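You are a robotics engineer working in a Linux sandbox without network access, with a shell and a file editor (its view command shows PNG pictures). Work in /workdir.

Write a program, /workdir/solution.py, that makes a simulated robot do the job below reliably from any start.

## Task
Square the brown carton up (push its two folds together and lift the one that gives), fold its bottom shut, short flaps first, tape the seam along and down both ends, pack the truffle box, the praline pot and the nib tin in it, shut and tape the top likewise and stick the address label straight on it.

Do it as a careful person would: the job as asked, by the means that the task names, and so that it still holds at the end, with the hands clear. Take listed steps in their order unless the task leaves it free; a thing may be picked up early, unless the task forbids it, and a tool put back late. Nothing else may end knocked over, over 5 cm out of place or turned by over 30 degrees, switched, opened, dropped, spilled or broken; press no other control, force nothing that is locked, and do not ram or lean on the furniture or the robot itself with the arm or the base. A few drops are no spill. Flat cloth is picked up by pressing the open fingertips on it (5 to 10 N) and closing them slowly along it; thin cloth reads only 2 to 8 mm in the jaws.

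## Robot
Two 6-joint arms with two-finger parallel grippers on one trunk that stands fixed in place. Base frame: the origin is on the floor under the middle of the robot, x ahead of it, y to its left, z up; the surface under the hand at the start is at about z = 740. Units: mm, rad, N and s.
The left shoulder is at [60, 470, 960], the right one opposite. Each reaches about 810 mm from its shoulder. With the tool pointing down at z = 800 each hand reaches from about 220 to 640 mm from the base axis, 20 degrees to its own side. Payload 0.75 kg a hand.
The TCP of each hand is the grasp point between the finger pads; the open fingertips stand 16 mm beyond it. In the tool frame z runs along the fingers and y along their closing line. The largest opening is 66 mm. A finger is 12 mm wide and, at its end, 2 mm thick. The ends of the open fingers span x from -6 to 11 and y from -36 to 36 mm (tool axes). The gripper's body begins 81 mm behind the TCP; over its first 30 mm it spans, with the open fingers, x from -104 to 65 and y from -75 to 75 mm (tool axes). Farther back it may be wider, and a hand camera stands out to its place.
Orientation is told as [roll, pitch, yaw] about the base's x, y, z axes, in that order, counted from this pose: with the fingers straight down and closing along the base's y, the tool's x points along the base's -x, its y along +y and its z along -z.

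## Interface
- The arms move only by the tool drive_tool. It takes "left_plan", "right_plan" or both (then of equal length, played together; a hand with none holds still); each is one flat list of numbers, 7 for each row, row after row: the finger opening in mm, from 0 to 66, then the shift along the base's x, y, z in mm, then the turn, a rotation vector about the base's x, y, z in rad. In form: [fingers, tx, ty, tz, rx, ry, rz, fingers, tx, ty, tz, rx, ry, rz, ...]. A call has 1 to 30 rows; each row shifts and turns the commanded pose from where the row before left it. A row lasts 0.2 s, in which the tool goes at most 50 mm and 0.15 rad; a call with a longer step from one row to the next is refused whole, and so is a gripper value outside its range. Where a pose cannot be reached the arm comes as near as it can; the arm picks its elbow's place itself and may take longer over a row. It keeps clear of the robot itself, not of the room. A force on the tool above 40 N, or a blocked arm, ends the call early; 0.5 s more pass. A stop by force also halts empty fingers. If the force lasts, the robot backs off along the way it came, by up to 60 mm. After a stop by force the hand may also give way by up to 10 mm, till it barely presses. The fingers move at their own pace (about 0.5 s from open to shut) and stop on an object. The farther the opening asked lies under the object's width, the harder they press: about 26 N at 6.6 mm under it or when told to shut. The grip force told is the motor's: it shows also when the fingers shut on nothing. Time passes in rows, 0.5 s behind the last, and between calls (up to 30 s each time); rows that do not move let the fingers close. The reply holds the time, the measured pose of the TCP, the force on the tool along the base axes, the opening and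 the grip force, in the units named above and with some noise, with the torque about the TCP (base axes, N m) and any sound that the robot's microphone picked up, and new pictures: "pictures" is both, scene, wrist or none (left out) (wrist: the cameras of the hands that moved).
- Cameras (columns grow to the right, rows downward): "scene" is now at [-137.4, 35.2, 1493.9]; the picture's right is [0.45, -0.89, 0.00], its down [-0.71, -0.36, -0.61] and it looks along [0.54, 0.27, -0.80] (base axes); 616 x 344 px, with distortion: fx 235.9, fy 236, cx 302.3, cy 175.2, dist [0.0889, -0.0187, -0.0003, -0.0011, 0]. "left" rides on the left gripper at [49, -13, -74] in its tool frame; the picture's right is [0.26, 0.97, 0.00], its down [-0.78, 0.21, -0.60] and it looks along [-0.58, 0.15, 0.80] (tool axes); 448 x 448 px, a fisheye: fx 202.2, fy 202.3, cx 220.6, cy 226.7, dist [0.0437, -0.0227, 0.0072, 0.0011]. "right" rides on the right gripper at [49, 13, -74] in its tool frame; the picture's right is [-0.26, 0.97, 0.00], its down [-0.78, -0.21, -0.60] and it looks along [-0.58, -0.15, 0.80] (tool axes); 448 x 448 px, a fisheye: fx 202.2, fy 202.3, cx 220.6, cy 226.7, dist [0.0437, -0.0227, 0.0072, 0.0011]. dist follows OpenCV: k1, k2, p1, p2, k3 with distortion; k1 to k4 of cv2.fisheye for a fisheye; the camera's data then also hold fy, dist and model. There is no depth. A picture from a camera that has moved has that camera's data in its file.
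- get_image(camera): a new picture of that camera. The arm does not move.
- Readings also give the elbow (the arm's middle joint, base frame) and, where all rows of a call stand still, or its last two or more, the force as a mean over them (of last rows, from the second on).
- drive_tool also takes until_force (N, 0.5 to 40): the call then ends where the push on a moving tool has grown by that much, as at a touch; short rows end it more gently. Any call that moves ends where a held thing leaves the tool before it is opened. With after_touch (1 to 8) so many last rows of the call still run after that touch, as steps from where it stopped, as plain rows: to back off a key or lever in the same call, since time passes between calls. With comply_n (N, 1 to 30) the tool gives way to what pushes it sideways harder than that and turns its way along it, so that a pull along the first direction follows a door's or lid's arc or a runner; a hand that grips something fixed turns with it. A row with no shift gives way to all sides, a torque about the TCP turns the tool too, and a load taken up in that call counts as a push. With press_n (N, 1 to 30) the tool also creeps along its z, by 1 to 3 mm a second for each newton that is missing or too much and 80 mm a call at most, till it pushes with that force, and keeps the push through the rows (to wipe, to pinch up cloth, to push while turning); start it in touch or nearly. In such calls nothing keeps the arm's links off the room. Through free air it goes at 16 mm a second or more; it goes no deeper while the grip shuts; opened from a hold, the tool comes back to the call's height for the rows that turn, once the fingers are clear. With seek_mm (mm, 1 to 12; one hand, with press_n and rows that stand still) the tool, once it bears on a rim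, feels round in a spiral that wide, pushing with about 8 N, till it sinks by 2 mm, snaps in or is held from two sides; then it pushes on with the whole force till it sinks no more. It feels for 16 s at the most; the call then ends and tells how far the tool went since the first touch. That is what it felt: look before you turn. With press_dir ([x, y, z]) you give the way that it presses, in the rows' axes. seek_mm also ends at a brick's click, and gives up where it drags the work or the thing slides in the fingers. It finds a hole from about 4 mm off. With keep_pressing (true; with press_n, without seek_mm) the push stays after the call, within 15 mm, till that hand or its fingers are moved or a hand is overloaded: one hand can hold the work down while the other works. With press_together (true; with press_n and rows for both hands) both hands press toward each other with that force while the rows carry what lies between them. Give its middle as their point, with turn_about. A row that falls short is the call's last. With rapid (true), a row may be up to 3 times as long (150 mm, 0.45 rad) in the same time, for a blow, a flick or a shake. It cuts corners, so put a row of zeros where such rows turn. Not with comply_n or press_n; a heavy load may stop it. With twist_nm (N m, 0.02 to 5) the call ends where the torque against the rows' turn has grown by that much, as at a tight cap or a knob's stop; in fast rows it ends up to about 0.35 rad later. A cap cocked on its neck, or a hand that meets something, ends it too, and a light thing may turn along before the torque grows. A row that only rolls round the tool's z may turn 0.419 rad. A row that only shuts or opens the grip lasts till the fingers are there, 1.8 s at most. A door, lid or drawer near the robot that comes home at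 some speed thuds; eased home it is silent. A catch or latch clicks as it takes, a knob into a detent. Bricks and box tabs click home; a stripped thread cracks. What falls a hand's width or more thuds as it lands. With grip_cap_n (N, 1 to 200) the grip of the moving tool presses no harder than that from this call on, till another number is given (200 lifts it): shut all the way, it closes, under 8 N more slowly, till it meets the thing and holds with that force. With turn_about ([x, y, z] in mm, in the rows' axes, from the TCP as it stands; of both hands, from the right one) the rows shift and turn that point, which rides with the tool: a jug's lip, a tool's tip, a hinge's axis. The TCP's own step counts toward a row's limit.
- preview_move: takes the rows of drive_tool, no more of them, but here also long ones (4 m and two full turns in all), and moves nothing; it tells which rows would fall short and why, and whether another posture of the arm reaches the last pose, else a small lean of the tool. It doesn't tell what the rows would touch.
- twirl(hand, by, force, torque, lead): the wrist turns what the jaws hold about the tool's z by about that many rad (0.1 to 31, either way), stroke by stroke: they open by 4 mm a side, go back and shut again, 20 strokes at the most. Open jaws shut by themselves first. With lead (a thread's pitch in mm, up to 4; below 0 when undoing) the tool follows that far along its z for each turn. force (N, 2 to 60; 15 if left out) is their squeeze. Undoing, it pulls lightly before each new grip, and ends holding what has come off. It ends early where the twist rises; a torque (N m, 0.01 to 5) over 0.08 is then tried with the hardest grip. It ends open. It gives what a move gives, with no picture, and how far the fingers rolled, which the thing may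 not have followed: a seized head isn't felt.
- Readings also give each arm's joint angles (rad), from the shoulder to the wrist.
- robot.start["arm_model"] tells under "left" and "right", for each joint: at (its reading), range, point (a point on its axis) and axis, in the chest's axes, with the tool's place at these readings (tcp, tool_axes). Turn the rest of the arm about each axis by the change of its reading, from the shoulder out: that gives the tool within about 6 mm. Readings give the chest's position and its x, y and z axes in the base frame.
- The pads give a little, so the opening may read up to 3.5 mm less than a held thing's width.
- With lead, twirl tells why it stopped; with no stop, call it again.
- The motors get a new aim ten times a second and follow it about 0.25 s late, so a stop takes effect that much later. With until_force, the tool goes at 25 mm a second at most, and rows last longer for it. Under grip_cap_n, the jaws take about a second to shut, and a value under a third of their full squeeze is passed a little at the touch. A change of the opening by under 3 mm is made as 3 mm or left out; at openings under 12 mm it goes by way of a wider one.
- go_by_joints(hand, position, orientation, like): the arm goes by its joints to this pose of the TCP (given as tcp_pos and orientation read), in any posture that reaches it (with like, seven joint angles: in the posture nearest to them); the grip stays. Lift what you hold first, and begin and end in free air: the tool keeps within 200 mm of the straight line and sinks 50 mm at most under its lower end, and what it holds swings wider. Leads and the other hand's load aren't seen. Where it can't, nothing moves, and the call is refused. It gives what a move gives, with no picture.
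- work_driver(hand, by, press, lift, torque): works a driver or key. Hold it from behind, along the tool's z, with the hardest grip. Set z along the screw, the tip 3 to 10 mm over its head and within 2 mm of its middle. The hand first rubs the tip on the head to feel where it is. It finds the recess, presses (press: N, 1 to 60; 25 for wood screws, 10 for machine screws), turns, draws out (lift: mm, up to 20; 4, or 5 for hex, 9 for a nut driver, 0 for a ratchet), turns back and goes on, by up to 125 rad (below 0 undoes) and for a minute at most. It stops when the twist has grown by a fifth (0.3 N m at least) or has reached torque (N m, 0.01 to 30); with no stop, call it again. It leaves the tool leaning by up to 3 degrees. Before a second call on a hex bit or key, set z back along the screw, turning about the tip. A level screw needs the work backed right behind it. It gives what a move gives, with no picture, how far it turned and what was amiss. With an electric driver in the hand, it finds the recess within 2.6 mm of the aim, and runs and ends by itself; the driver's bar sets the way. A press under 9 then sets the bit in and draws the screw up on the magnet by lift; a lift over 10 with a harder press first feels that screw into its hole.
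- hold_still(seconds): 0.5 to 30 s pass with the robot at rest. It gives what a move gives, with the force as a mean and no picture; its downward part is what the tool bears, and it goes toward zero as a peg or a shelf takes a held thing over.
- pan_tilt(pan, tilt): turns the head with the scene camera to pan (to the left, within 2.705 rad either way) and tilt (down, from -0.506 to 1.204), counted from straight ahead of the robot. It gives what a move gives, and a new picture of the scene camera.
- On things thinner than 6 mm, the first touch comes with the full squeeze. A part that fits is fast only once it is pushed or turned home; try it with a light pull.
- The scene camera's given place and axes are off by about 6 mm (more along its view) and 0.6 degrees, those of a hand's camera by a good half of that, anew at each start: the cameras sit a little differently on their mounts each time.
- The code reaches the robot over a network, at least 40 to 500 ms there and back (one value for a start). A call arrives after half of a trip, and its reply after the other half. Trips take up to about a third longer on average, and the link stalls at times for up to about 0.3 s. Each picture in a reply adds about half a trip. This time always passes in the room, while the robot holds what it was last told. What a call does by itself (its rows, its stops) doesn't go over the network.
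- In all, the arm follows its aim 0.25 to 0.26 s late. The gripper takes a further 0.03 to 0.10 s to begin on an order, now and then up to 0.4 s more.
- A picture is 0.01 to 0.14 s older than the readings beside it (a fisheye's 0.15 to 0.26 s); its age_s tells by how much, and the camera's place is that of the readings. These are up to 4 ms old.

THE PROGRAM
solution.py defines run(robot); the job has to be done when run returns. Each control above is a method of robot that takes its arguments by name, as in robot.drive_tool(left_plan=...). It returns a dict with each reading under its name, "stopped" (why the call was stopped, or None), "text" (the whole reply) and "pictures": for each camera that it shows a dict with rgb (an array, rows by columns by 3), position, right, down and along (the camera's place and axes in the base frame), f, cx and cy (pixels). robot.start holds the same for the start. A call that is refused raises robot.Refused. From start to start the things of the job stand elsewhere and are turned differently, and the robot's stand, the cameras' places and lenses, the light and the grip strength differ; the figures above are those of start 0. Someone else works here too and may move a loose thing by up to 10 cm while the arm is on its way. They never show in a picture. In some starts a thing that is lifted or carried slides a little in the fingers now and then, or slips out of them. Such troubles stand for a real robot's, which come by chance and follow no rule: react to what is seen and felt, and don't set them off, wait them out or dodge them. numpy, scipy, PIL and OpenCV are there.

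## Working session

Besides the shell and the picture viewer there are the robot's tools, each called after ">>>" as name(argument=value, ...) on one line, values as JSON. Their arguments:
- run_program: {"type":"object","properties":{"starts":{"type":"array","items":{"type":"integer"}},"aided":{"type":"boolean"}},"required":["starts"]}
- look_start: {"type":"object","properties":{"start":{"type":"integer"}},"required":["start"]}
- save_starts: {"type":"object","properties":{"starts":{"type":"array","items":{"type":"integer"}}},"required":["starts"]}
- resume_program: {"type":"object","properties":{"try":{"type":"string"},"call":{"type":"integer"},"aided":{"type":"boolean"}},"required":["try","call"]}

Start 0 reads:
time_s: 0.0
left_tcp_pos: [302.0, 184.7, 1092.1]
left_orientation: [0.012, 0.009, -0.004]
left_ft_force: [1.2, 0.2, 0.0]
left_moment: [-0.01, -0.04, 0.02]
left_width: 66.0
left_finger_force: 0.1
left_joint angles: [0.867, 0.066, 0.0, 1.382, 0.0, 1.709, 0.864]
left_elbow: [110.9, 409.0, 1255.2]
right_tcp_pos: [275.7, -83.5, 1083.7]
right_orientation: [-0.012, 0.011, 0.007]
right_ft_force: [-0.2, 1.7, -0.2]
right_moment: [-0.01, 0.0, -0.01]
right_width: 66.0
right_finger_force: 0.0
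right_joint angles: [1.061, 0.321, 0.0, 1.056, 0.003, 1.78, 1.054]
right_elbow: [134.0, -338.3, 1225.9]
chest position: [0.1, -0.1, 960.0]
chest axes: [[1.0, -0.0004, 0.0], [0.0004, 1.0, 0.0], [0.0, 0.0, 1.0]]
head pan, tilt: [0.468, 0.92]
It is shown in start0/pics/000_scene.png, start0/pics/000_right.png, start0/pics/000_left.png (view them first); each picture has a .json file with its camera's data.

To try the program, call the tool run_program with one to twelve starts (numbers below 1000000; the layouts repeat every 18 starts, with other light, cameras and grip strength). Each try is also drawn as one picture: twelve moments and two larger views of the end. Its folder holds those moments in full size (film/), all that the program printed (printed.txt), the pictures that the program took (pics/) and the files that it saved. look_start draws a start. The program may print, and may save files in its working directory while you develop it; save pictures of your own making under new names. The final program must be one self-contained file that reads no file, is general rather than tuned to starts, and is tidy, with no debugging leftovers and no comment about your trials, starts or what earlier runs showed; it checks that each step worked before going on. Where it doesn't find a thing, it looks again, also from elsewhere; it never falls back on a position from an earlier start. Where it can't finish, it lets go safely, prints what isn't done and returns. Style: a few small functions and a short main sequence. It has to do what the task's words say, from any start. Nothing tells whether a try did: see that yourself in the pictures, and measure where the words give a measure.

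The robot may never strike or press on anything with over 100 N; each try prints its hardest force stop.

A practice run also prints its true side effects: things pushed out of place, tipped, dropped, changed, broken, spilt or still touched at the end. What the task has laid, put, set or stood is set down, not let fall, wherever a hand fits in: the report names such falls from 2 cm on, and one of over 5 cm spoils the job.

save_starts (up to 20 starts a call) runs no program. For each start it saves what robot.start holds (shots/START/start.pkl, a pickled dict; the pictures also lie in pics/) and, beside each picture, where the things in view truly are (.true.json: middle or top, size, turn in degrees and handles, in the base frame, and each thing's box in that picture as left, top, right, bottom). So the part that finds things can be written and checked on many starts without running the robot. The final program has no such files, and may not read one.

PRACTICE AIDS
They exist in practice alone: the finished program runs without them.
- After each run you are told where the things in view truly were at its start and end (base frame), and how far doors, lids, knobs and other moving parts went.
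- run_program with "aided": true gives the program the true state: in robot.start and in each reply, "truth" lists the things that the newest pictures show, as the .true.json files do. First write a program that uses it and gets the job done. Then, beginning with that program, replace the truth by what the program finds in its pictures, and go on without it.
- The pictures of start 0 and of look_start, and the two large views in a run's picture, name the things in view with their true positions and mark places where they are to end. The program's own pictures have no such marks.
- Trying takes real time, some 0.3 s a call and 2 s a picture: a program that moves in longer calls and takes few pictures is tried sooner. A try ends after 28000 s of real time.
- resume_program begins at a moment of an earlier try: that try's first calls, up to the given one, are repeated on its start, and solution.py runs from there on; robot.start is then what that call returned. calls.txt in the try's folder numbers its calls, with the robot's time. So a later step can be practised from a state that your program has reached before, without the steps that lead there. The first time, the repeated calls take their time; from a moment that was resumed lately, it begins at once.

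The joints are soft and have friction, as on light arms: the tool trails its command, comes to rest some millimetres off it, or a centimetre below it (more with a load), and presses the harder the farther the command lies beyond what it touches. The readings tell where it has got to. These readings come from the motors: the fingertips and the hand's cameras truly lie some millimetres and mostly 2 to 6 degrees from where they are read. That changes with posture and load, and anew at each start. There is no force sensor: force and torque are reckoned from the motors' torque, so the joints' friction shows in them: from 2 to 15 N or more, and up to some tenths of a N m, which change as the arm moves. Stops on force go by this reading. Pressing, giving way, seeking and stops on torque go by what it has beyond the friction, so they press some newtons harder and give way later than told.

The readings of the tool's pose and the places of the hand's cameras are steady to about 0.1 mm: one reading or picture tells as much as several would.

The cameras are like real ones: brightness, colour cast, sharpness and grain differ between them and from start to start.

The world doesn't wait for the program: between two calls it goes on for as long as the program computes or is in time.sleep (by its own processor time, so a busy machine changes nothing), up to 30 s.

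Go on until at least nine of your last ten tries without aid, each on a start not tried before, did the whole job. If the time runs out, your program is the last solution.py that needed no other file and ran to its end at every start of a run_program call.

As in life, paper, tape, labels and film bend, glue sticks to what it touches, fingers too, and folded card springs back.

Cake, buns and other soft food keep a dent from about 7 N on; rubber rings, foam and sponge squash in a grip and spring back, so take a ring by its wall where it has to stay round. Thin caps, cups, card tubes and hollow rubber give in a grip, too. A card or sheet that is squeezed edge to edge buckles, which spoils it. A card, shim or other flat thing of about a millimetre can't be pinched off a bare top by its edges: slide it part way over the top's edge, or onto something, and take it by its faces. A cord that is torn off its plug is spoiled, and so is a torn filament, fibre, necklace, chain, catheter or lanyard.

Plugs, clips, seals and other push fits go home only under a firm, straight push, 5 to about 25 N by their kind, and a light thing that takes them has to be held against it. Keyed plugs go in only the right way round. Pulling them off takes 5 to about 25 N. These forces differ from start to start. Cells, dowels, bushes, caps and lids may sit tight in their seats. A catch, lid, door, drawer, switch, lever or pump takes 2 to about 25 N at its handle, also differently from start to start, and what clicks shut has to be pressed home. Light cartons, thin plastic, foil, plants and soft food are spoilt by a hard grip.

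```bash
cd /workdir; ls -laR . | head -50; cat start0/pics/*.json; nproc; free -g; python3 -c "import cv2, scipy, numpy, sys; print(cv2.__version__, scipy.__version__, numpy.__version__, sys.version)"
```

```text
.:
total 16
drwxr-xr-x  4 agent agent 4096 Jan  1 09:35 .
drwxr-xr-x 22 root  root  4096 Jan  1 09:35 ..
drwxr-xr-x  2 agent agent 4096 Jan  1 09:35 pics
drwxr-xr-x  3 agent agent 4096 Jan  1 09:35 start0

./pics:
total 8
drwxr-xr-x 2 agent agent 4096 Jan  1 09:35 .
drwxr-xr-x 4 agent agent 4096 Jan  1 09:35 ..

./start0:
total 12
drwxr-xr-x 3 agent agent 4096 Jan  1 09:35 .
drwxr-xr-x 4 agent agent 4096 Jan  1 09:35 ..
drwxr-xr-x 2 agent agent 4096 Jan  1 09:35 pics

./start0/pics:
total 944
drwxr-xr-x 2 agent agent   4096 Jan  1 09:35 .
drwxr-xr-x 3 agent agent   4096 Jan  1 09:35 ..
-rw-r--r-- 1 agent agent    272 Jan  1  1970 000_left.json
-rw-r--r-- 1 agent agent 291280 Jan  1  1970 000_left.png
-rw-r--r-- 1 agent agent    272 Jan  1  1970 000_right.json
-rw-r--r-- 1 agent agent 304124 Jan  1  1970 000_right.png
-rw-r--r-- 1 agent agent    276 Jan  1  1970 000_scene.json
-rw-r--r-- 1 agent agent 342249 Jan  1  1970 000_scene.png
{"position": [254.4, 170.8, 1166.8], "right": [-0.2529, 0.9674, 0.0142], "down": [0.7828, 0.1959, 0.5906], "along": [0.5685, 0.1604, -0.8069], "f": 202.2, "cx": 220.6, "cy": 226.7, "fy": 202.3, "dist": [0.0437, -0.0227, 0.0072, 0.0011], "model": "fisheye", "age_s": 0.185}{"position": [227.5, -69.5, 1158.5], "right": [0.25, 0.9681, -0.0146], "down": [0.7838, -0.1936, 0.5901], "along": [0.5685, -0.1589, -0.8072], "f": 202.2, "cx": 220.6, "cy": 226.7, "fy": 202.3, "dist": [0.0437, -0.0227, 0.0072, 0.0011], "model": "fisheye", "age_s": 0.177}{"position": [-137.4, 35.2, 1493.9], "right": [0.4505, -0.8928, 0.0], "down": [-0.7103, -0.3584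, -0.6059], "along": [0.5409, 0.2729, -0.7956], "f": 235.9, "cx": 302.3, "cy": 175.2, "fy": 236.0, "dist": [0.0889, -0.0187, -0.0003, -0.0011, 0], "model": "radial", "age_s": 0.036}2
               total        used        free      shared  buff/cache   available
Mem:               3           0           3           0           0           3
Swap:              0           0           0
4.12.0 1.16.1 2.3.5 3.13.15 (main, Aug  5 2026, 12:25:43) [GCC 15.3.0]
```

View /workdir/start0/pics/000_scene.png

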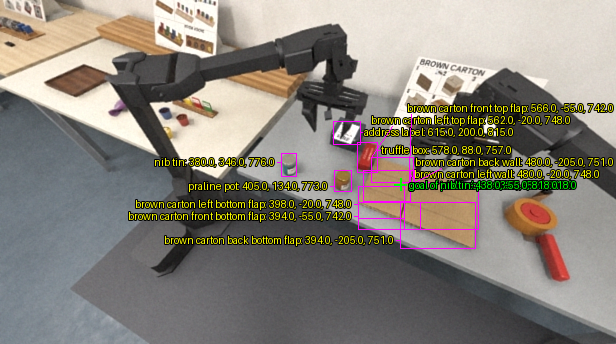

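View /workdir/start0/pics/000_left.png

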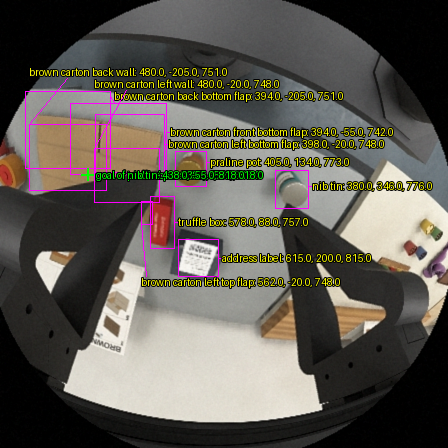

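View /workdir/start0/pics/000_right.png

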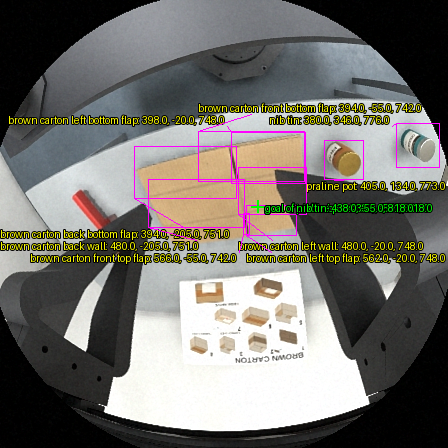

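>>> save_starts(starts=[0,1,2,3,4,5,6,7,8,9,10,11,12,13,14,15,16,17])

```text
shots/0: start.pkl, pics/000_scene.true.json, pics/000_right.true.json, pics/000_left.true.json
shots/1: start.pkl, pics/000_scene.true.json, pics/000_right.true.json, pics/000_left.true.json
shots/2: start.pkl, pics/000_scene.true.json, pics/000_right.true.json, pics/000_left.true.json
shots/3: start.pkl, pics/000_scene.true.json, pics/000_right.true.json, pics/000_left.true.json
shots/4: start.pkl, pics/000_scene.true.json, pics/000_right.true.json, pics/000_left.true.json
shots/5: start.pkl, pics/000_scene.true.json, pics/000_right.true.json, pics/000_left.true.json
shots/6: start.pkl, pics/000_scene.true.json, pics/000_right.true.json, pics/000_left.true.json
shots/7: start.pkl, pics/000_scene.true.json, pics/000_right.true.json, pics/000_left.true.json
shots/8: start.pkl, pics/000_scene.true.json, pics/000_right.true.json, pics/000_left.true.json
shots/9: start.pkl, pics/000_scene.true.json, pics/000_right.true.json, pics/000_left.true.json
shots/10: start.pkl, pics/000_scene.true.json, pics/000_right.true.json, pics/000_left.true.json
shots/11: start.pkl, pics/000_scene.true.json, pics/000_right.true.json, pics/000_left.true.json
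shots/12: start.pkl, pics/000_scene.true.json, pics/000_right.true.json, pics/000_left.true.json
shots/13: start.pkl, pics/000_scene.true.json, pics/000_right.true.json, pics/000_left.true.json
shots/14: start.pkl, pics/000_scene.true.json, pics/000_right.true.json, pics/000_left.true.json
shots/15: start.pkl, pics/000_scene.true.json, pics/000_right.true.json, pics/000_left.true.json
shots/16: start.pkl, pics/000_scene.true.json, pics/000_right.true.json, pics/000_left.true.json
shots/17: start.pkl, pics/000_scene.true.json, pics/000_right.true.json, pics/000_left.true.json
```

>>> look_start(start=1)

```text
time_s: 0.0
left_tcp_pos: [365.2, 202.7, 1010.1]
left_orientation: [0.012, 0.01, -0.003]
left_ft_force: [-0.3, 0.0, 0.3]
left_moment: [0.01, -0.03, 0.01]
left_width: 66.0
left_finger_force: 0.1
left_joint angles: [0.721, 0.175, 0.0, 1.513, -0.002, 1.47, 0.716]
left_elbow: [142.8, 397.0, 1245.1]
right_tcp_pos: [271.1, -99.0, 1082.1]
right_orientation: [-0.014, 0.007, 0.004]
right_ft_force: [0.6, 0.2, 0.3]
right_moment: [0.0, -0.01, 0.01]
right_width: 66.0
right_finger_force: 0.0
right_joint angles: [1.054, 0.258, 0.0, 1.155, 0.0, 1.745, 1.049]
right_elbow: [126.1, -353.0, 1234.9]
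chest position: [-0.1, 0.1, 959.9]
chest axes: [[1.0, -0.0004, 0.0], [0.0004, 1.0, 0.0], [0.0, 0.0, 1.0]]
head pan, tilt: [0.415, 0.703]
pictures: runs/002_start1/pics/000_scene.png, runs/002_start1/pics/000_right.png, runs/002_start1/pics/000_left.png
```

```bash
cd /workdir; ls -R shots/0 runs; python3 -c "
import json,pickle
for c in ['scene']:
    d=json.load(open(f'shots/0/pics/000_{c}.true.json'))
    print(type(d))
    for t in (d if isinstance(d,list) else d.items()): print(t)
s=pickle.load(open('shots/0/start.pkl','rb'))
for k,v in s.items():
    if k!='pictures': print(k,':',v)
print({k:(v if k!='rgb' else v.shape) for k,v in s['pictures']['scene'].items()})
"
```

```text
runs:
002_start1

runs/002_start1:
pics

runs/002_start1/pics:
000_left.json
000_left.png
000_right.json
000_right.png
000_scene.json
000_scene.png

shots/0:
pics
start.pkl

shots/0/pics:
000_left.json
000_left.png
000_left.true.json
000_right.json
000_right.png
000_right.true.json
000_scene.json
000_scene.png
000_scene.true.json
<class 'dict'>
('time_s', 0.0)
('things', [{'name': 'truffle box', 'centre': [578.0, 88.0, 757.0], 'size': [130.0, 45.0, 34.0], 'yaw': 3.0, 'tilt': 0, 'foot_top_z': [740.0, 774.0], 'box': [357, 142, 377, 172]}, {'name': 'brown carton inside', 'top': [438.0, -55.0, 818.0], 'size': [208.0, 138.0], 'yaw': -90.0}, {'name': 'praline pot', 'centre': [405.0, 134.0, 773.0], 'size': [54.0, 54.0, 67.0], 'yaw': 6.0, 'tilt': 0, 'foot_top_z': [740.0, 807.0], 'box': [334, 170, 351, 191]}, {'name': 'nib tin', 'centre': [380.0, 346.0, 776.0], 'size': [56.0, 56.0, 72.0], 'yaw': 5.0, 'tilt': 0, 'foot_top_z': [740.0, 812.0], 'box': [281, 153, 296, 176]}, {'name': 'address label', 'centre': [615.0, 200.0, 815.0], 'size': [76.0, 114.0, 0.0], 'yaw': -90.0, 'tilt': 0, 'foot_top_z': [814.0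, 816.0], 'box': [333, 121, 360, 144]}, {'name': 'brown carton left bottom flap', 'centre': [398.0, -20.0, 748.0], 'handles': [[368.0, -44.0, 749.0]], 'moves': 'turns', 'axis': [0.0, -1.0, 0.03], 'pivot': [436.0, -20.0, 748.0], 'now': 0.0, 'shut_open': [90.0, 0.0], 'box': [358, 186, 404, 218]}, {'name': 'brown carton front bottom flap', 'centre': [394.0, -55.0, 742.0], 'handles': [[364.0, -19.0, 742.0]], 'moves': 'turns', 'axis': [0.0, 1.0, 0.0], 'pivot': [432.0, -55.0, 742.0], 'now': 0.0, 'shut_open': [90.0, 0.0], 'box': [358, 202, 420, 229]}, {'name': 'brown carton back bottom flap', 'centre': [394.0, -205.0, 751.0], 'handles': [[364.0, -241.0, 751.0]], 'moves': 'turns', 'axis': [0.0, -1.0, 0.0], 'pivot': [432.0, -205.0, 751.0], 'now': 0.0, 'shut_open': [90.0, 0.0], 'box': [400, 202, 475, 248]}, {'name': 'brown carton left wall', 'centre': [480.0, -20.0, 748.0], 'moves': 'turns', 'axis': [-1.0, 0.0, 0.0], 'pivot': [480.0, -95.0, 749.0], 'now': 2.0, 'shut_open': [90.0, 0.0], 'box': [363, 170, 410, 201]}, {'name': 'brown carton back wall', 'centre': [480.0, -205.0, 751.0], 'moves': 'turns', 'axis': [-1.0, 0.0, 0.0], 'pivot': [480.0, -315.0, 749.0], 'now': 178.0, 'shut_open': [90.0, 0.0], 'box': [404, 182, 478, 229]}, {'name': 'brown carton left top flap', 'centre': [562.0, -20.0, 748.0], 'handles': [[592.0, -20.0, 748.0]], 'moves': 'turns', 'axis': [0.0, 1.0, -0.03], 'pivot': [524.0, -20.0, 748.0], 'now': 0.0, 'shut_open': [90.0, 0.0], 'box': [371, 157, 413, 182]}, {'name': 'brown carton front top flap', 'centre': [566.0, -55.0, 742.0], 'handles': [[596.0, -55.0, 742.0]], 'moves': 'turns', 'axis': [0.0, -1.0, 0.0], 'pivot': [528.0, -55.0, 742.0], 'now': 0.0, 'shut_open': [90.0, 0.0], 'box': [409, 170, 414, 182]}])
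stopped : None
text : time_s: 0.0
left_tcp_pos: [302.0, 184.7, 1092.1]
left_orientation: [0.012, 0.009, -0.004]
left_ft_force: [1.2, 0.2, 0.0]
left_moment: [-0.01, -0.04, 0.02]
left_width: 66.0
left_finger_force: 0.1
left_joint angles: [0.867, 0.066, 0.0, 1.382, 0.0, 1.709, 0.864]
left_elbow: [110.9, 409.0, 1255.2]
right_tcp_pos: [275.7, -83.5, 1083.7]
right_orientation: [-0.012, 0.011, 0.007]
right_ft_force: [-0.2, 1.7, -0.2]
right_moment: [-0.01, 0.0, -0.01]
right_width: 66.0
right_finger_force: 0.0
right_joint angles: [1.061, 0.321, 0.0, 1.056, 0.003, 1.78, 1.054]
right_elbow: [134.0, -338.3, 1225.9]
chest position: [0.1, -0.1, 960.0]
chest axes: [[1.0, -0.0004, 0.0], [0.0004, 1.0, 0.0], [0.0, 0.0, 1.0]]
head pan, tilt: [0.468, 0.92]
time_s : 0.0
left_tcp_pos : [302.0, 184.7, 1092.1]
left_orientation : [0.012, 0.009, -0.004]
left_ft_force : [1.2, 0.2, 0.0]
left_moment : [-0.01, -0.04, 0.02]
left_width : 66.0
left_finger_force : 0.1
left_joint angles : [0.867, 0.066, 0.0, 1.382, 0.0, 1.709, 0.864]
left_elbow : [110.9, 409.0, 1255.2]
right_tcp_pos : [275.7, -83.5, 1083.7]
right_orientation : [-0.012, 0.011, 0.007]
right_ft_force : [-0.2, 1.7, -0.2]
right_moment : [-0.01, 0.0, -0.01]
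right_width : 66.0
right_finger_force : 0.0
right_joint angles : [1.061, 0.321, 0.0, 1.056, 0.003, 1.78, 1.054]
right_elbow : [134.0, -338.3, 1225.9]
chest position : [0.1, -0.1, 960.0]
chest axes : [[1.0, -0.0004, 0.0], [0.0004, 1.0, 0.0], [0.0, 0.0, 1.0]]
head pan, tilt : [0.468, 0.92]
arm_model : {'left': {'at': [0.86795, 0.06632, 0.0, 1.38317, -0.00035, 1.70815, 0.86464], 'range': [[-3.05433, 3.05433], [-1.81514, 1.22173], [0.0, 0.0], [0.03491, 3.10669], [-3.05433, 3.05433], [-1.8326, 2.19911], [-3.05433, 3.05433]], 'point': [[60.0, 470.0, -48.0], [60.0, 470.0, 0.0], [60.0, 470.0, 0.0], [111.3, 409.5, 295.4], [239.6, 258.0, 319.6], [303.7, 182.3, 331.7], [302.7, 183.6, 227.0]], 'axis': [[0.0, 0.0, -1.0], [0.763, 0.6463, 0.0], [0.0, 0.0, 0.0], [0.763, 0.6463, 0.0], [-0.6416, 0.7574, -0.1211], [0.763, 0.6464, 0.0004], [0.0101, -0.0125, 0.9999]], 'slides': [False, False, False, False, False, False, False], 'tcp': [301.8, 184.8, 132.0], 'tool_axes': [[-1.0, 0.0025, 0.0093], [0.0026, 0.9999, 0.0124], [-0.0093, 0.0125, -0.9999]]}, 'right': {'at': [1.06046, 0.32166, 0.0, 1.05575, 0.00367, 1.77989, 1.05366], 'range': [[-3.05433, 3.05433], [-1.81514, 1.22173], [0.0, 0.0], [0.03491, 3.10669], [-3.05433, 3.05433], [-1.8326, 2.19911], [-3.05433, 3.05433]], 'point': [[60.0, -470.0, -48.1], [60.0, -470.0, 0.0], [60.0, -470.0, 0.0], [133.9, -337.9, 265.8], [229.8, -166.7, 304.2], [277.7, -81.0, 323.4], [276.6, -82.3, 218.7]], 'axis': [[0.0, 0.0, 1.0], [-0.8726, 0.4885, 0.0], [0.0, 0.0, 0.0], [-0.8726, 0.4885, 0.0], [0.4794, 0.8563, 0.1922], [-0.8729, 0.4878, 0.0036], [-0.0108, -0.0119, -0.9999]], 'slides': [False, False, False, False, False, False, False], 'tcp': [275.7, -83.4, 123.7], 'tool_axes': [[-0.9999, -0.0067, 0.0101], [-0.0068, 0.9999, -0.0118], [-0.01, -0.0119, -0.9999]]}}
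{'position': array([-137.4,   35.2, 1493.9]), 'right': array([ 0.4505, -0.8928,  0.    ]), 'down': array([-0.7103, -0.3584, -0.6059]), 'along': array([ 0.5409,  0.2729, -0.7956]), 'f': 235.9, 'cx': 302.3, 'cy': 175.2, 'fy': 236.0, 'dist': array([ 0.0889, -0.0187, -0.0003, -0.0011,  0.    ]), 'model': 'radial', 'age_s': 0.036, 'rgb': (344, 616, 3)}
```

View /workdir/runs/002_start1/pics/000_scene.png

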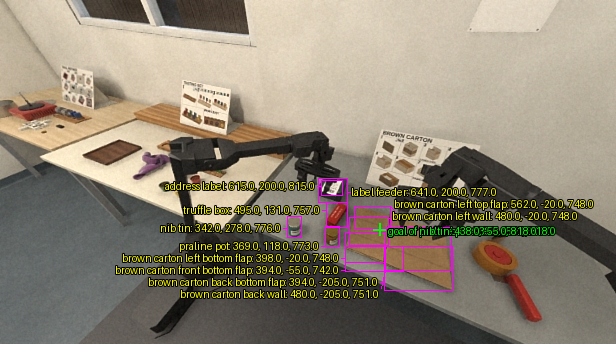

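```bash
cd /workdir; python3 -c "
import json,pickle
for i in range(18):
    T={}
    for c in ['scene','left','right']:
        d=json.load(open(f'shots/{i}/pics/000_{c}.true.json'))
        for t in d['things']: T[t['name']]=t
    s=pickle.load(open(f'shots/{i}/start.pkl','rb'))
    print('==',i,s['left_tcp_pos'],s['right_tcp_pos'],s['head pan, tilt'],s['chest position'])
    for n,t in T.items():
        if 'flap' in n and i>0: continue
        print('  ',n,t.get('centre',t.get('top')),t.get('size'),t.get('yaw'),t.get('pivot',''),t.get('axis',''))
"
python3 -c "
import cv2,numpy as np
ims=[cv2.imread(f'/workdir/shots/{i}/pics/000_scene.png') for i in range(18)]
cv2.imwrite('/tmp/m1.png',np.vstack([np.hstack(ims[r*3:r*3+3]) for r in range(3)]))
cv2.imwrite('/tmp/m2.png',np.vstack([np.hstack(ims[9+r*3:9+r*3+3]) for r in range(3)]))
"
```

```text
== 0 [302.0, 184.7, 1092.1] [275.7, -83.5, 1083.7] [0.468, 0.92] [0.1, -0.1, 960.0]
   truffle box [578.0, 88.0, 757.0] [130.0, 45.0, 34.0] 3.0  
   brown carton inside [438.0, -55.0, 818.0] [208.0, 138.0] -90.0  
   praline pot [405.0, 134.0, 773.0] [54.0, 54.0, 67.0] 6.0  
   nib tin [380.0, 346.0, 776.0] [56.0, 56.0, 72.0] 5.0  
   address label [615.0, 200.0, 815.0] [76.0, 114.0, 0.0] -90.0  
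   brown carton left bottom flap [398.0, -20.0, 748.0] None None [436.0, -20.0, 748.0] [0.0, -1.0, 0.03]
   brown carton front bottom flap [394.0, -55.0, 742.0] None None [432.0, -55.0, 742.0] [0.0, 1.0, 0.0]
   brown carton back bottom flap [394.0, -205.0, 751.0] None None [432.0, -205.0, 751.0] [0.0, -1.0, 0.0]
   brown carton left wall [480.0, -20.0, 748.0] None None [480.0, -95.0, 749.0] [-1.0, 0.0, 0.0]
   brown carton back wall [480.0, -205.0, 751.0] None None [480.0, -315.0, 749.0] [-1.0, 0.0, 0.0]
   brown carton left top flap [562.0, -20.0, 748.0] None None [524.0, -20.0, 748.0] [0.0, 1.0, -0.03]
   brown carton front top flap [566.0, -55.0, 742.0] None None [528.0, -55.0, 742.0] [0.0, -1.0, 0.0]
== 1 [365.2, 202.7, 1010.1] [271.1, -99.0, 1082.1] [0.415, 0.703] [-0.1, 0.1, 959.9]
   truffle box [495.0, 131.0, 757.0] [130.0, 45.0, 34.0] 169.0  
   brown carton inside [438.0, -55.0, 818.0] [208.0, 138.0] -90.0  
   praline pot [369.0, 118.0, 773.0] [54.0, 54.0, 67.0] -7.0  
   nib tin [342.0, 278.0, 776.0] [56.0, 56.0, 72.0] -19.0  
   address label [615.0, 200.0, 815.0] [76.0, 114.0, 0.0] -90.0  
   label feeder [641.0, 200.0, 777.0] [120.0, 118.0, 75.0] -90.0  
   brown carton left wall [480.0, -20.0, 748.0] None None [480.0, -95.0, 749.0] [-1.0, 0.0, 0.0]
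   brown carton back wall [480.0, -205.0, 751.0] None None [480.0, -315.0, 749.0] [-1.0, 0.0, 0.0]
== 2 [357.9, 214.7, 1053.2] [317.0, -155.1, 1060.4] [-0.199, 1.051] [0.1, 0.1, 959.8]
   truffle box [585.0, 83.0, 757.0] [130.0, 45.0, 34.0] -62.0  
   brown carton inside [469.0, -113.0, 818.0] [208.0, 138.0] -89.0  
   praline pot [472.0, 274.0, 773.0] [54.0, 54.0, 67.0] 31.0  
   nib tin [414.0, 148.0, 776.0] [56.0, 56.0, 72.0] 168.0  
   address label [616.0, 263.0, 815.0] [76.0, 114.0, 0.0] -122.0  
   brown carton left wall [511.0, -78.0, 748.0] None None [512.0, -153.0, 749.0] [-1.0, -0.01, 0.0]
   brown carton back wall [514.0, -263.0, 751.0] None None [515.0, -373.0, 749.0] [-1.0, -0.01, 0.0]
   label feeder [638.0, 249.0, 777.0] [120.0, 118.0, 75.0] -122.0  
== 3 [371.8, 190.1, 1000.2] [270.8, -100.3, 1065.7] [0.045, 0.834] [-0.0, 0.1, 960.1]
   brown carton [437.0, -92.0, 742.0] [220.0, 96.0, 4.0] -69.0  
   truffle box [464.0, 281.0, 757.0] [130.0, 45.0, 34.0] 29.0  
   brown carton inside [398.0, -107.0, 818.0] [208.0, 138.0] -69.0  
   praline pot [399.0, 171.0, 773.0] [54.0, 54.0, 67.0] 175.0  
   nib tin [342.0, 308.0, 776.0] [56.0, 56.0, 72.0] 168.0  
   address label [641.0, 169.0, 815.0] [76.0, 114.0, 0.0] -61.0  
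   brown carton left wall [425.0, -59.0, 748.0] None None [452.0, -129.0, 749.0] [-0.93, -0.36, 0.0]
   label feeder [664.0, 182.0, 777.0] [120.0, 118.0, 75.0] -61.0  
   brown carton back wall [491.0, -232.0, 751.0] None None [531.0, -335.0, 749.0] [-0.93, -0.36, 0.0]
== 4 [330.7, 122.3, 1027.4] [314.0, -161.8, 1090.2] [0.22, 0.848] [-0.1, -0.0, 959.9]
   brown carton [368.0, -149.0, 742.0] [220.0, 96.0, 4.0] -78.0  
   truffle box [473.0, 243.0, 757.0] [130.0, 45.0, 34.0] -52.0  
   brown carton inside [327.0, -158.0, 818.0] [208.0, 138.0] -78.0  
   praline pot [446.0, 106.0, 773.0] [54.0, 54.0, 67.0] 103.0  
   nib tin [310.0, 284.0, 776.0] [56.0, 56.0, 72.0] -172.0  
   address label [591.0, 36.0, 815.0] [76.0, 114.0, 0.0] -64.0  
   brown carton left wall [361.0, -115.0, 748.0] None None [377.0, -188.0, 749.0] [-0.98, -0.21, 0.0]
   brown carton back wall [400.0, -296.0, 751.0] None None [423.0, -403.0, 749.0] [-0.98, -0.21, 0.0]
   label feeder [615.0, 47.0, 777.0] [120.0, 118.0, 75.0] -64.0  
== 5 [462.5, 326.3, 992.8] [346.2, -67.9, 1030.1] [0.361, 0.922] [0.0, -0.0, 960.1]
   brown carton [507.0, -53.0, 742.0] [220.0, 96.0, 4.0] -90.0  
   truffle box [505.0, 219.0, 757.0] [130.0, 45.0, 34.0] 112.0  
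   brown carton inside [465.0, -53.0, 818.0] [208.0, 138.0] -90.0  
   praline pot [396.0, 134.0, 773.0] [54.0, 54.0, 67.0] 70.0  
   nib tin [405.0, 275.0, 776.0] [56.0, 56.0, 72.0] -57.0  
   address label [680.0, 173.0, 815.0] [76.0, 114.0, 0.0] -54.0  
   brown carton left wall [507.0, -18.0, 748.0] None None [507.0, -93.0, 749.0] [-1.0, -0.01, 0.0]
   brown carton back wall [508.0, -203.0, 751.0] None None [509.0, -313.0, 749.0] [-1.0, -0.01, 0.0]
   label feeder [701.0, 188.0, 777.0] [120.0, 118.0, 75.0] -54.0  
== 6 [415.6, 242.3, 994.2] [328.6, -127.9, 995.9] [0.171, 0.846] [-0.0, -0.1, 960.0]
   brown carton [395.0, -111.0, 742.0] [220.0, 96.0, 4.0] -66.0  
   truffle box [475.0, 250.0, 757.0] [130.0, 45.0, 34.0] 8.0  
   brown carton inside [356.0, -128.0, 818.0] [208.0, 138.0] -66.0  
   praline pot [395.0, 113.0, 773.0] [54.0, 54.0, 67.0] 51.0  
   nib tin [267.0, 304.0, 776.0] [56.0, 56.0, 72.0] -92.0  
   address label [569.0, 57.0, 815.0] [76.0, 114.0, 0.0] -67.0  
   brown carton left wall [380.0, -79.0, 748.0] None None [411.0, -148.0, 749.0] [-0.91, -0.41, 0.0]
   brown carton back wall [455.0, -248.0, 751.0] None None [500.0, -349.0, 749.0] [-0.91, -0.41, 0.0]
   label feeder [593.0, 67.0, 777.0] [120.0, 118.0, 75.0] -67.0  
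== 7 [355.5, 218.8, 1002.9] [326.1, -134.9, 1051.5] [0.319, 0.745] [0.2, 0.0, 960.0]
   brown carton [462.0, -105.0, 742.0] [220.0, 96.0, 4.0] -96.0  
   truffle box [474.0, 111.0, 757.0] [130.0, 45.0, 34.0] -94.0  
   brown carton inside [421.0, -101.0, 818.0] [208.0, 138.0] -96.0  
   praline pot [470.0, 268.0, 773.0] [54.0, 54.0, 67.0] -172.0  
   nib tin [387.0, 317.0, 776.0] [56.0, 56.0, 72.0] 5.0  
   address label [638.0, 195.0, 815.0] [76.0, 114.0, 0.0] -106.0  
   brown carton left wall [466.0, -70.0, 748.0] None None [458.0, -145.0, 749.0] [-0.99, 0.11, 0.0]
   brown carton back wall [446.0, -254.0, 751.0] None None [434.0, -364.0, 749.0] [-0.99, 0.11, 0.0]
   label feeder [663.0, 188.0, 777.0] [120.0, 118.0, 75.0] -106.0  
== 8 [305.6, 178.4, 1069.2] [329.4, -124.9, 1030.6] [0.075, 0.972] [0.0, 0.0, 960.1]
   truffle box [490.0, 204.0, 757.0] [130.0, 45.0, 34.0] -55.0  
   brown carton inside [463.0, -99.0, 818.0] [208.0, 138.0] -101.0  
   praline pot [381.0, 294.0, 773.0] [54.0, 54.0, 67.0] -32.0  
   nib tin [379.0, 129.0, 776.0] [56.0, 56.0, 72.0] 10.0  
   address label [634.0, 168.0, 815.0] [76.0, 114.0, 0.0] -81.0  
   brown carton left wall [511.0, -73.0, 748.0] None None [497.0, -146.0, 749.0] [-0.98, 0.19, 0.0]
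   brown carton back wall [476.0, -254.0, 751.0] None None [456.0, -362.0, 749.0] [-0.98, 0.19, 0.0]
== 9 [262.2, 122.2, 1076.2] [339.6, -91.9, 968.8] [-0.251, 0.979] [-0.1, -0.1, 959.9]
   truffle box [342.0, 144.0, 757.0] [130.0, 45.0, 34.0] -13.0  
   brown carton inside [438.0, -73.0, 818.0] [208.0, 138.0] -82.0  
   praline pot [603.0, 88.0, 773.0] [54.0, 54.0, 67.0] 32.0  
   nib tin [338.0, 292.0, 776.0] [56.0, 56.0, 72.0] 52.0  
   address label [477.0, 260.0, 815.0] [76.0, 114.0, 0.0] -86.0  
   brown carton left wall [475.0, -33.0, 748.0] None None [485.0, -107.0, 749.0] [-0.99, -0.13, 0.0]
   brown carton back wall [500.0, -216.0, 751.0] None None [514.0, -325.0, 749.0] [-0.99, -0.13, 0.0]
   label feeder [503.0, 262.0, 777.0] [120.0, 118.0, 75.0] -86.0  
== 10 [332.4, 118.3, 1039.2] [262.8, -120.3, 1083.3] [-0.028, 0.89] [0.0, 0.0, 959.9]
   truffle box [444.0, 230.0, 757.0] [130.0, 45.0, 34.0] 160.0  
   brown carton inside [388.0, -105.0, 818.0] [208.0, 138.0] -90.0  
   praline pot [481.0, 63.0, 773.0] [54.0, 54.0, 67.0] 4.0  
   nib tin [381.0, 107.0, 776.0] [56.0, 56.0, 72.0] -17.0  
   address label [565.0, 150.0, 815.0] [76.0, 114.0, 0.0] -90.0  
   brown carton left wall [430.0, -70.0, 748.0] None None [430.0, -145.0, 749.0] [-1.0, 0.0, 0.0]
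   label feeder [591.0, 150.0, 777.0] [120.0, 118.0, 75.0] -90.0  
   brown carton back wall [430.0, -255.0, 751.0] None None [430.0, -365.0, 749.0] [-1.0, 0.0, 0.0]
== 11 [302.0, 183.4, 1081.5] [338.8, -95.3, 969.8] [-0.115, 0.934] [-0.2, -0.0, 960.0]
   truffle box [507.0, 217.0, 757.0] [130.0, 45.0, 34.0] -117.0  
   brown carton inside [422.0, -63.0, 818.0] [208.0, 138.0] -100.0  
   praline pot [444.0, 95.0, 773.0] [54.0, 54.0, 67.0] 75.0  
   nib tin [348.0, 224.0, 776.0] [56.0, 56.0, 72.0] -139.0  
   address label [615.0, 150.0, 815.0] [76.0, 114.0, 0.0] -90.0  
   brown carton left wall [469.0, -36.0, 748.0] None None [456.0, -110.0, 749.0] [-0.98, 0.18, 0.0]
   brown carton back wall [436.0, -218.0, 751.0] None None [417.0, -327.0, 749.0] [-0.98, 0.18, 0.0]
   label feeder [641.0, 150.0, 777.0] [120.0, 118.0, 75.0] -90.0  
== 12 [363.1, 283.5, 1079.3] [342.8, -79.9, 969.2] [0.099, 0.792] [-0.1, -0.1, 960.0]
   brown carton [436.0, -35.0, 742.0] [220.0, 96.0, 4.0] -93.0  
   truffle box [446.0, 242.0, 757.0] [130.0, 45.0, 34.0] 88.0  
   brown carton inside [394.0, -33.0, 818.0] [208.0, 138.0] -93.0  
   praline pot [361.0, 165.0, 773.0] [54.0, 54.0, 67.0] -37.0  
   nib tin [335.0, 306.0, 776.0] [56.0, 56.0, 72.0] -50.0  
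   address label [615.0, 200.0, 815.0] [76.0, 114.0, 0.0] -90.0  
   brown carton left wall [438.0, 0.0, 748.0] None None [434.0, -75.0, 749.0] [-1.0, 0.05, 0.0]
   brown carton back wall [428.0, -185.0, 751.0] None None [423.0, -295.0, 749.0] [-1.0, 0.05, 0.0]
   label feeder [641.0, 200.0, 777.0] [120.0, 118.0, 75.0] -90.0  
== 13 [360.1, 211.7, 1021.6] [282.6, -55.0, 1050.1] [0.194, 0.742] [-0.1, -0.1, 960.1]
   truffle box [370.0, 202.0, 757.0] [130.0, 45.0, 34.0] 4.0  
   brown carton inside [383.0, -21.0, 818.0] [208.0, 138.0] -115.0  
   praline pot [352.0, 289.0, 773.0] [54.0, 54.0, 67.0] 96.0  
   nib tin [491.0, 276.0, 776.0] [56.0, 56.0, 72.0] 103.0  
   address label [620.0, 119.0, 815.0] [76.0, 114.0, 0.0] -105.0  
   brown carton back wall [357.0, -174.0, 751.0] None None [310.0, -274.0, 749.0] [-0.91, 0.43, 0.0]
   brown carton left wall [436.0, -7.0, 748.0] None None [404.0, -75.0, 749.0] [-0.91, 0.43, 0.0]
   label feeder [645.0, 112.0, 777.0] [120.0, 118.0, 75.0] -105.0  
== 14 [386.9, 153.8, 970.4] [390.0, -146.1, 970.1] [0.29, 0.993] [0.1, -0.0, 959.9]
   truffle box [400.0, 187.0, 757.0] [130.0, 45.0, 34.0] 78.0  
   brown carton inside [481.0, -128.0, 818.0] [208.0, 138.0] -106.0  
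   praline pot [458.0, 61.0, 773.0] [54.0, 54.0, 67.0] -46.0  
   nib tin [616.0, 263.0, 776.0] [56.0, 56.0, 72.0] 177.0  
   address label [637.0, 104.0, 815.0] [76.0, 114.0, 0.0] -70.0  
   brown carton left wall [531.0, -106.0, 748.0] None None [510.0, -178.0, 749.0] [-0.96, 0.28, 0.0]
   brown carton back wall [479.0, -283.0, 751.0] None None [448.0, -389.0, 749.0] [-0.96, 0.28, 0.0]
   label feeder [662.0, 113.0, 777.0] [120.0, 118.0, 75.0] -70.0  
   red tape gun [481.0, -527.0, 769.0] [307.0, 125.0, 58.0] 8.0  
== 15 [376.7, 178.9, 1004.5] [337.1, -102.0, 1019.6] [0.19, 0.773] [0.3, 0.1, 960.1]
   brown carton [430.0, -105.0, 742.0] [220.0, 96.0, 4.0] -90.0  
   truffle box [485.0, 156.0, 757.0] [130.0, 45.0, 34.0] 97.0  
   brown carton inside [388.0, -105.0, 818.0] [208.0, 138.0] -90.0  
   praline pot [336.0, 164.0, 773.0] [54.0, 54.0, 67.0] -71.0  
   nib tin [350.0, 289.0, 776.0] [56.0, 56.0, 72.0] 134.0  
   address label [565.0, 150.0, 815.0] [76.0, 114.0, 0.0] -90.0  
   brown carton left wall [430.0, -70.0, 748.0] None None [430.0, -145.0, 749.0] [-1.0, 0.0, 0.0]
   label feeder [591.0, 150.0, 777.0] [120.0, 118.0, 75.0] -90.0  
   brown carton back wall [430.0, -255.0, 751.0] None None [430.0, -365.0, 749.0] [-1.0, 0.0, 0.0]
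== 16 [296.7, 192.9, 1090.2] [344.6, -72.5, 968.4] [0.332, 0.82] [0.0, 0.2, 960.0]
   truffle box [491.0, 250.0, 757.0] [130.0, 45.0, 34.0] -16.0  
   brown carton inside [438.0, -55.0, 818.0] [208.0, 138.0] -90.0  
   praline pot [433.0, 100.0, 773.0] [54.0, 54.0, 67.0] 143.0  
   nib tin [419.0, 339.0, 776.0] [56.0, 56.0, 72.0] 61.0  
   address label [615.0, 200.0, 815.0] [76.0, 114.0, 0.0] -90.0  
   brown carton left wall [480.0, -20.0, 748.0] None None [480.0, -95.0, 749.0] [-1.0, 0.0, 0.0]
   brown carton back wall [480.0, -205.0, 751.0] None None [480.0, -315.0, 749.0] [-1.0, 0.0, 0.0]
   label feeder [641.0, 200.0, 777.0] [120.0, 118.0, 75.0] -90.0  
== 17 [314.4, 161.0, 1041.0] [340.3, -92.2, 1019.0] [0.225, 0.97] [-0.1, 0.1, 959.9]
   truffle box [383.0, 289.0, 757.0] [130.0, 45.0, 34.0] -99.0  
   brown carton inside [438.0, -55.0, 818.0] [208.0, 138.0] -90.0  
   praline pot [325.0, 136.0, 773.0] [54.0, 54.0, 67.0] 30.0  
   nib tin [563.0, 90.0, 776.0] [56.0, 56.0, 72.0] 97.0  
   address label [615.0, 200.0, 815.0] [76.0, 114.0, 0.0] -90.0  
   brown carton left wall [480.0, -20.0, 748.0] None None [480.0, -95.0, 749.0] [-1.0, 0.0, 0.0]
   brown carton back wall [480.0, -205.0, 751.0] None None [480.0, -315.0, 749.0] [-1.0, 0.0, 0.0]
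   label feeder [641.0, 200.0, 777.0] [120.0, 118.0, 75.0] -90.0  
```

View /tmp/m1.png

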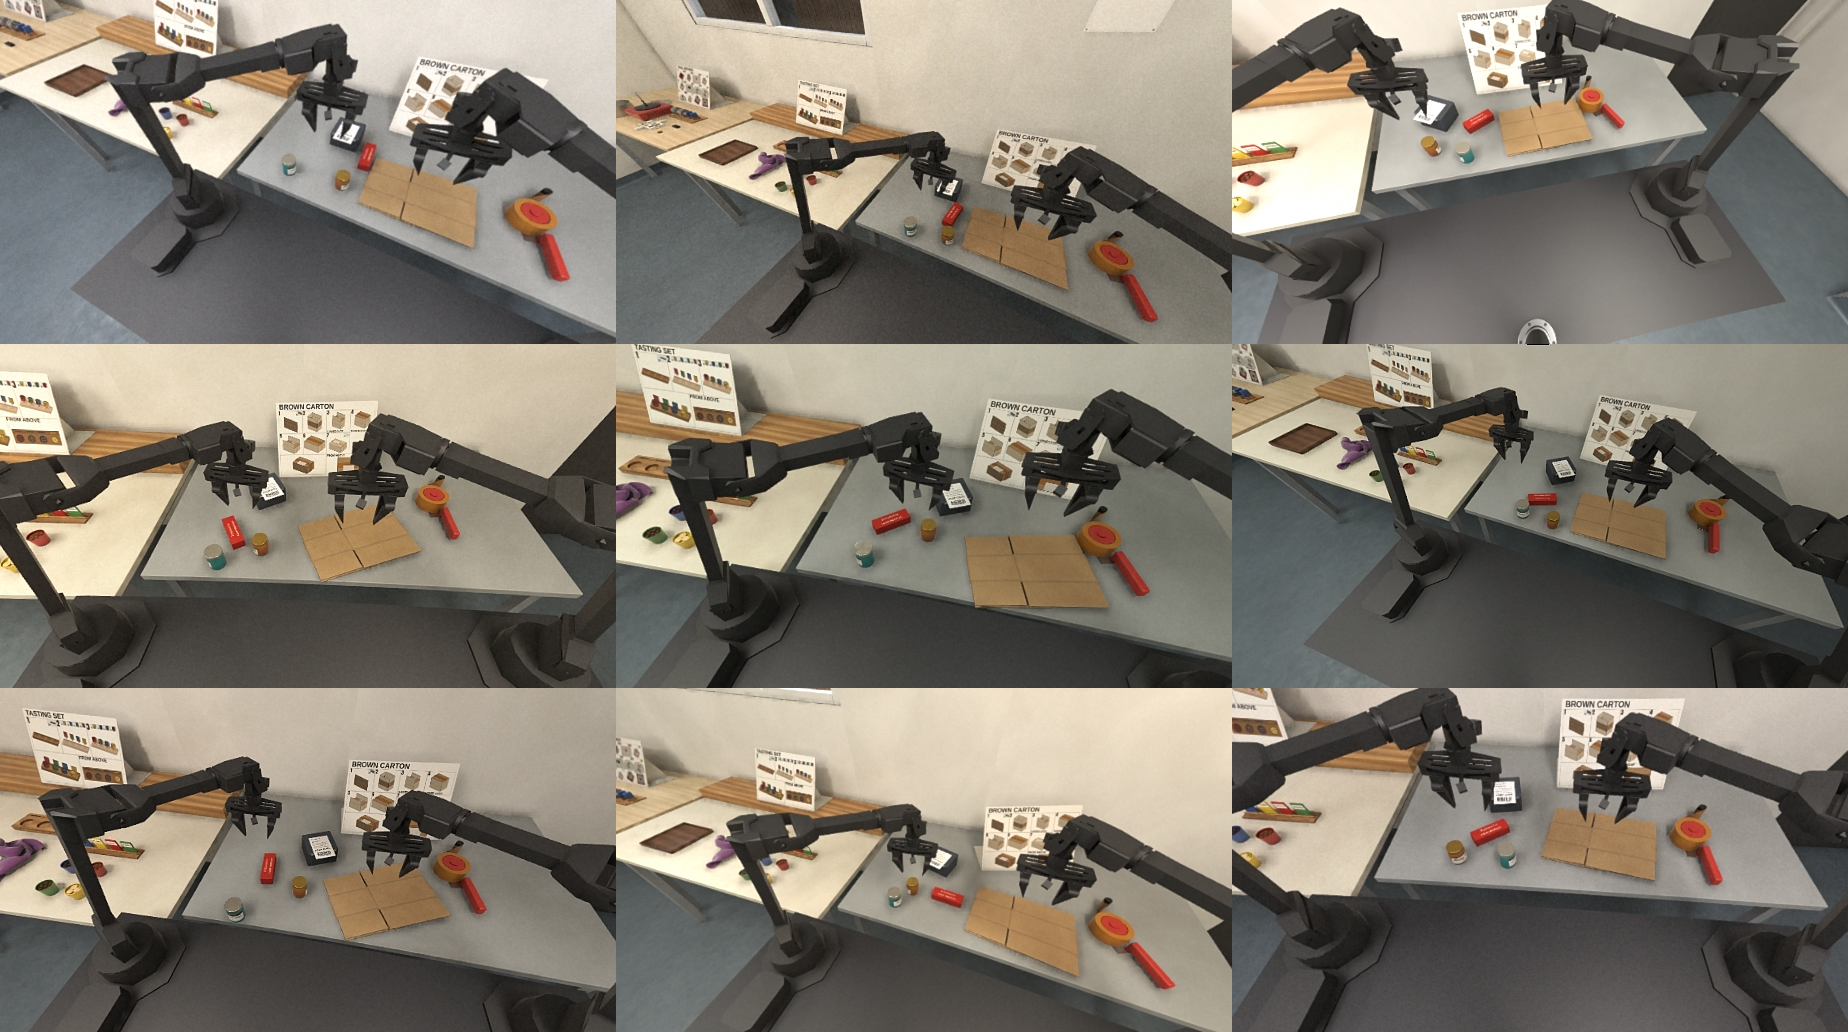

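```bash
mkdir -p /workdir/dev; cd /workdir; cat > dev/lib0.py <<'EOF'
import numpy as np, cv2, json, pickle
from scipy.spatial.transform import Rotation as Rot
R0=np.diag([-1.,1,-1])
def rv(v): return Rot.from_rotvec(v).as_matrix()
def rpy(r,p,y): return Rot.from_euler('xyz',[r,p,y]).as_matrix()@R0
def to_rpy(R): return Rot.from_matrix(R@R0).as_euler('xyz')
def frame(z,y):
    z=np.array(z,float);z/=np.linalg.norm(z);y=np.array(y,float);y-=z*(y@z);y/=np.linalg.norm(y)
    return np.c_[np.cross(y,z),y,z]
class Bot:
    def __init__(s,robot):
        s.r=robot; s.last=robot.start
        s.cmd={h:s.pose(h) for h in('left','right')}
        s.w={h:float(robot.start[h+'_width']) for h in('left','right')}
    def pose(s,h):
        return np.array(s.last[h+'_tcp_pos'],float),rpy(*s.last[h+'_orientation'])
    def go(s,v=45,wr=0.14,hold=0,**kw):
        tg={h:kw.pop(h) for h in('left','right') if h in kw}
        n=1;d={}
        for h,t in tg.items():
            p0,Ra=s.cmd[h]
            dp=np.array(t[0],float)-p0; dr=Rot.from_matrix(t[1]@Ra.T).as_rotvec()
            if len(t)>2: s.w[h]=t[2]
            d[h]=(dp,dr); n=max(n,int(np.ceil(max(np.linalg.norm(dp)/v,np.linalg.norm(dr)/wr))))
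        rows={h:[[s.w[h],*(d[h][0]/n),*(d[h][1]/n)]]*n+[[s.w[h]]+[0]*6]*hold for h in tg}
        N=n+hold
        for i in range(0,N,30):
            k=dict(kw)
            if i+30<N: k.pop('pictures',None)
            s.last=s.r.drive_tool(**{h+'_plan':[float(x) for r in rows[h][i:i+30] for x in r] for h in tg},**k)
            if s.last['stopped']: print('STOP',s.last['stopped']);break
        for h,t in tg.items():
            s.cmd[h]=(np.array(t[0],float),t[1])
            p,R=s.pose(h)
            print(h,'t',s.last['time_s'],'cmd',np.round(t[0]),'err',np.round(p-t[0],1),np.round(np.degrees(Rot.from_matrix(R@t[1].T).as_rotvec()),1),'F',s.last[h+'_ft_force'],'w',s.last[h+'_width'],'q',s.last[h+'_joint angles'])
        return s.last
EOF
cat dev/lib0.py > solution.py; cat >> solution.py <<'EOF'
def run(robot):
    b=Bot(robot)
    print(robot.start.keys())
    for t in robot.start['truth']: print(t)
    r=b.go(right=([600,-100,1000],rpy(0,-0.5,0)),left=([560,200,900],rpy(0,0.3,0)),pictures='both',hold=2)
    print(r['text'])
    r=b.go(right=([680,-100,950],rpy(0,-0.7,0)),left=([520,200,850],rpy(0,-0.3,0)),pictures='wrist',hold=2)
    r=b.go(right=([680,-30,900],rpy(0,-0.7,0)),left=([480,300,850],rpy(0,-0.3,-0.6)),pictures='wrist',hold=2)
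    r=b.go(right=([680,-150,900],rpy(0,-0.7,0)),left=([600,320,850],rpy(0,0,-1.2)),pictures='wrist',hold=2)
    r=b.go(right=([450,-480,900],rpy(0,0.5,0)),left=([350,300,1000],rpy(0,0,0)),pictures='both',hold=2)
    for t in r['truth']: print(t)
    r=b.go(right=([560,-480,850],rpy(0,0.5,0)),pictures='wrist',hold=2)
    r=b.go(right=([560,-560,850],rpy(0,0,1.2)),pictures='wrist',hold=2)
    r=b.go(right=([560,-400,850],rpy(0,0,-1.2)),pictures='wrist',hold=2)
    r=b.go(right=([420,-200,900],rpy(0,0.3,0)),pictures='both',hold=2)
    r=robot.pan_tilt(pan=-0.6,tilt=0.9)
    for t in r['truth']: print(t)
EOF
```

```text
(no output)
```

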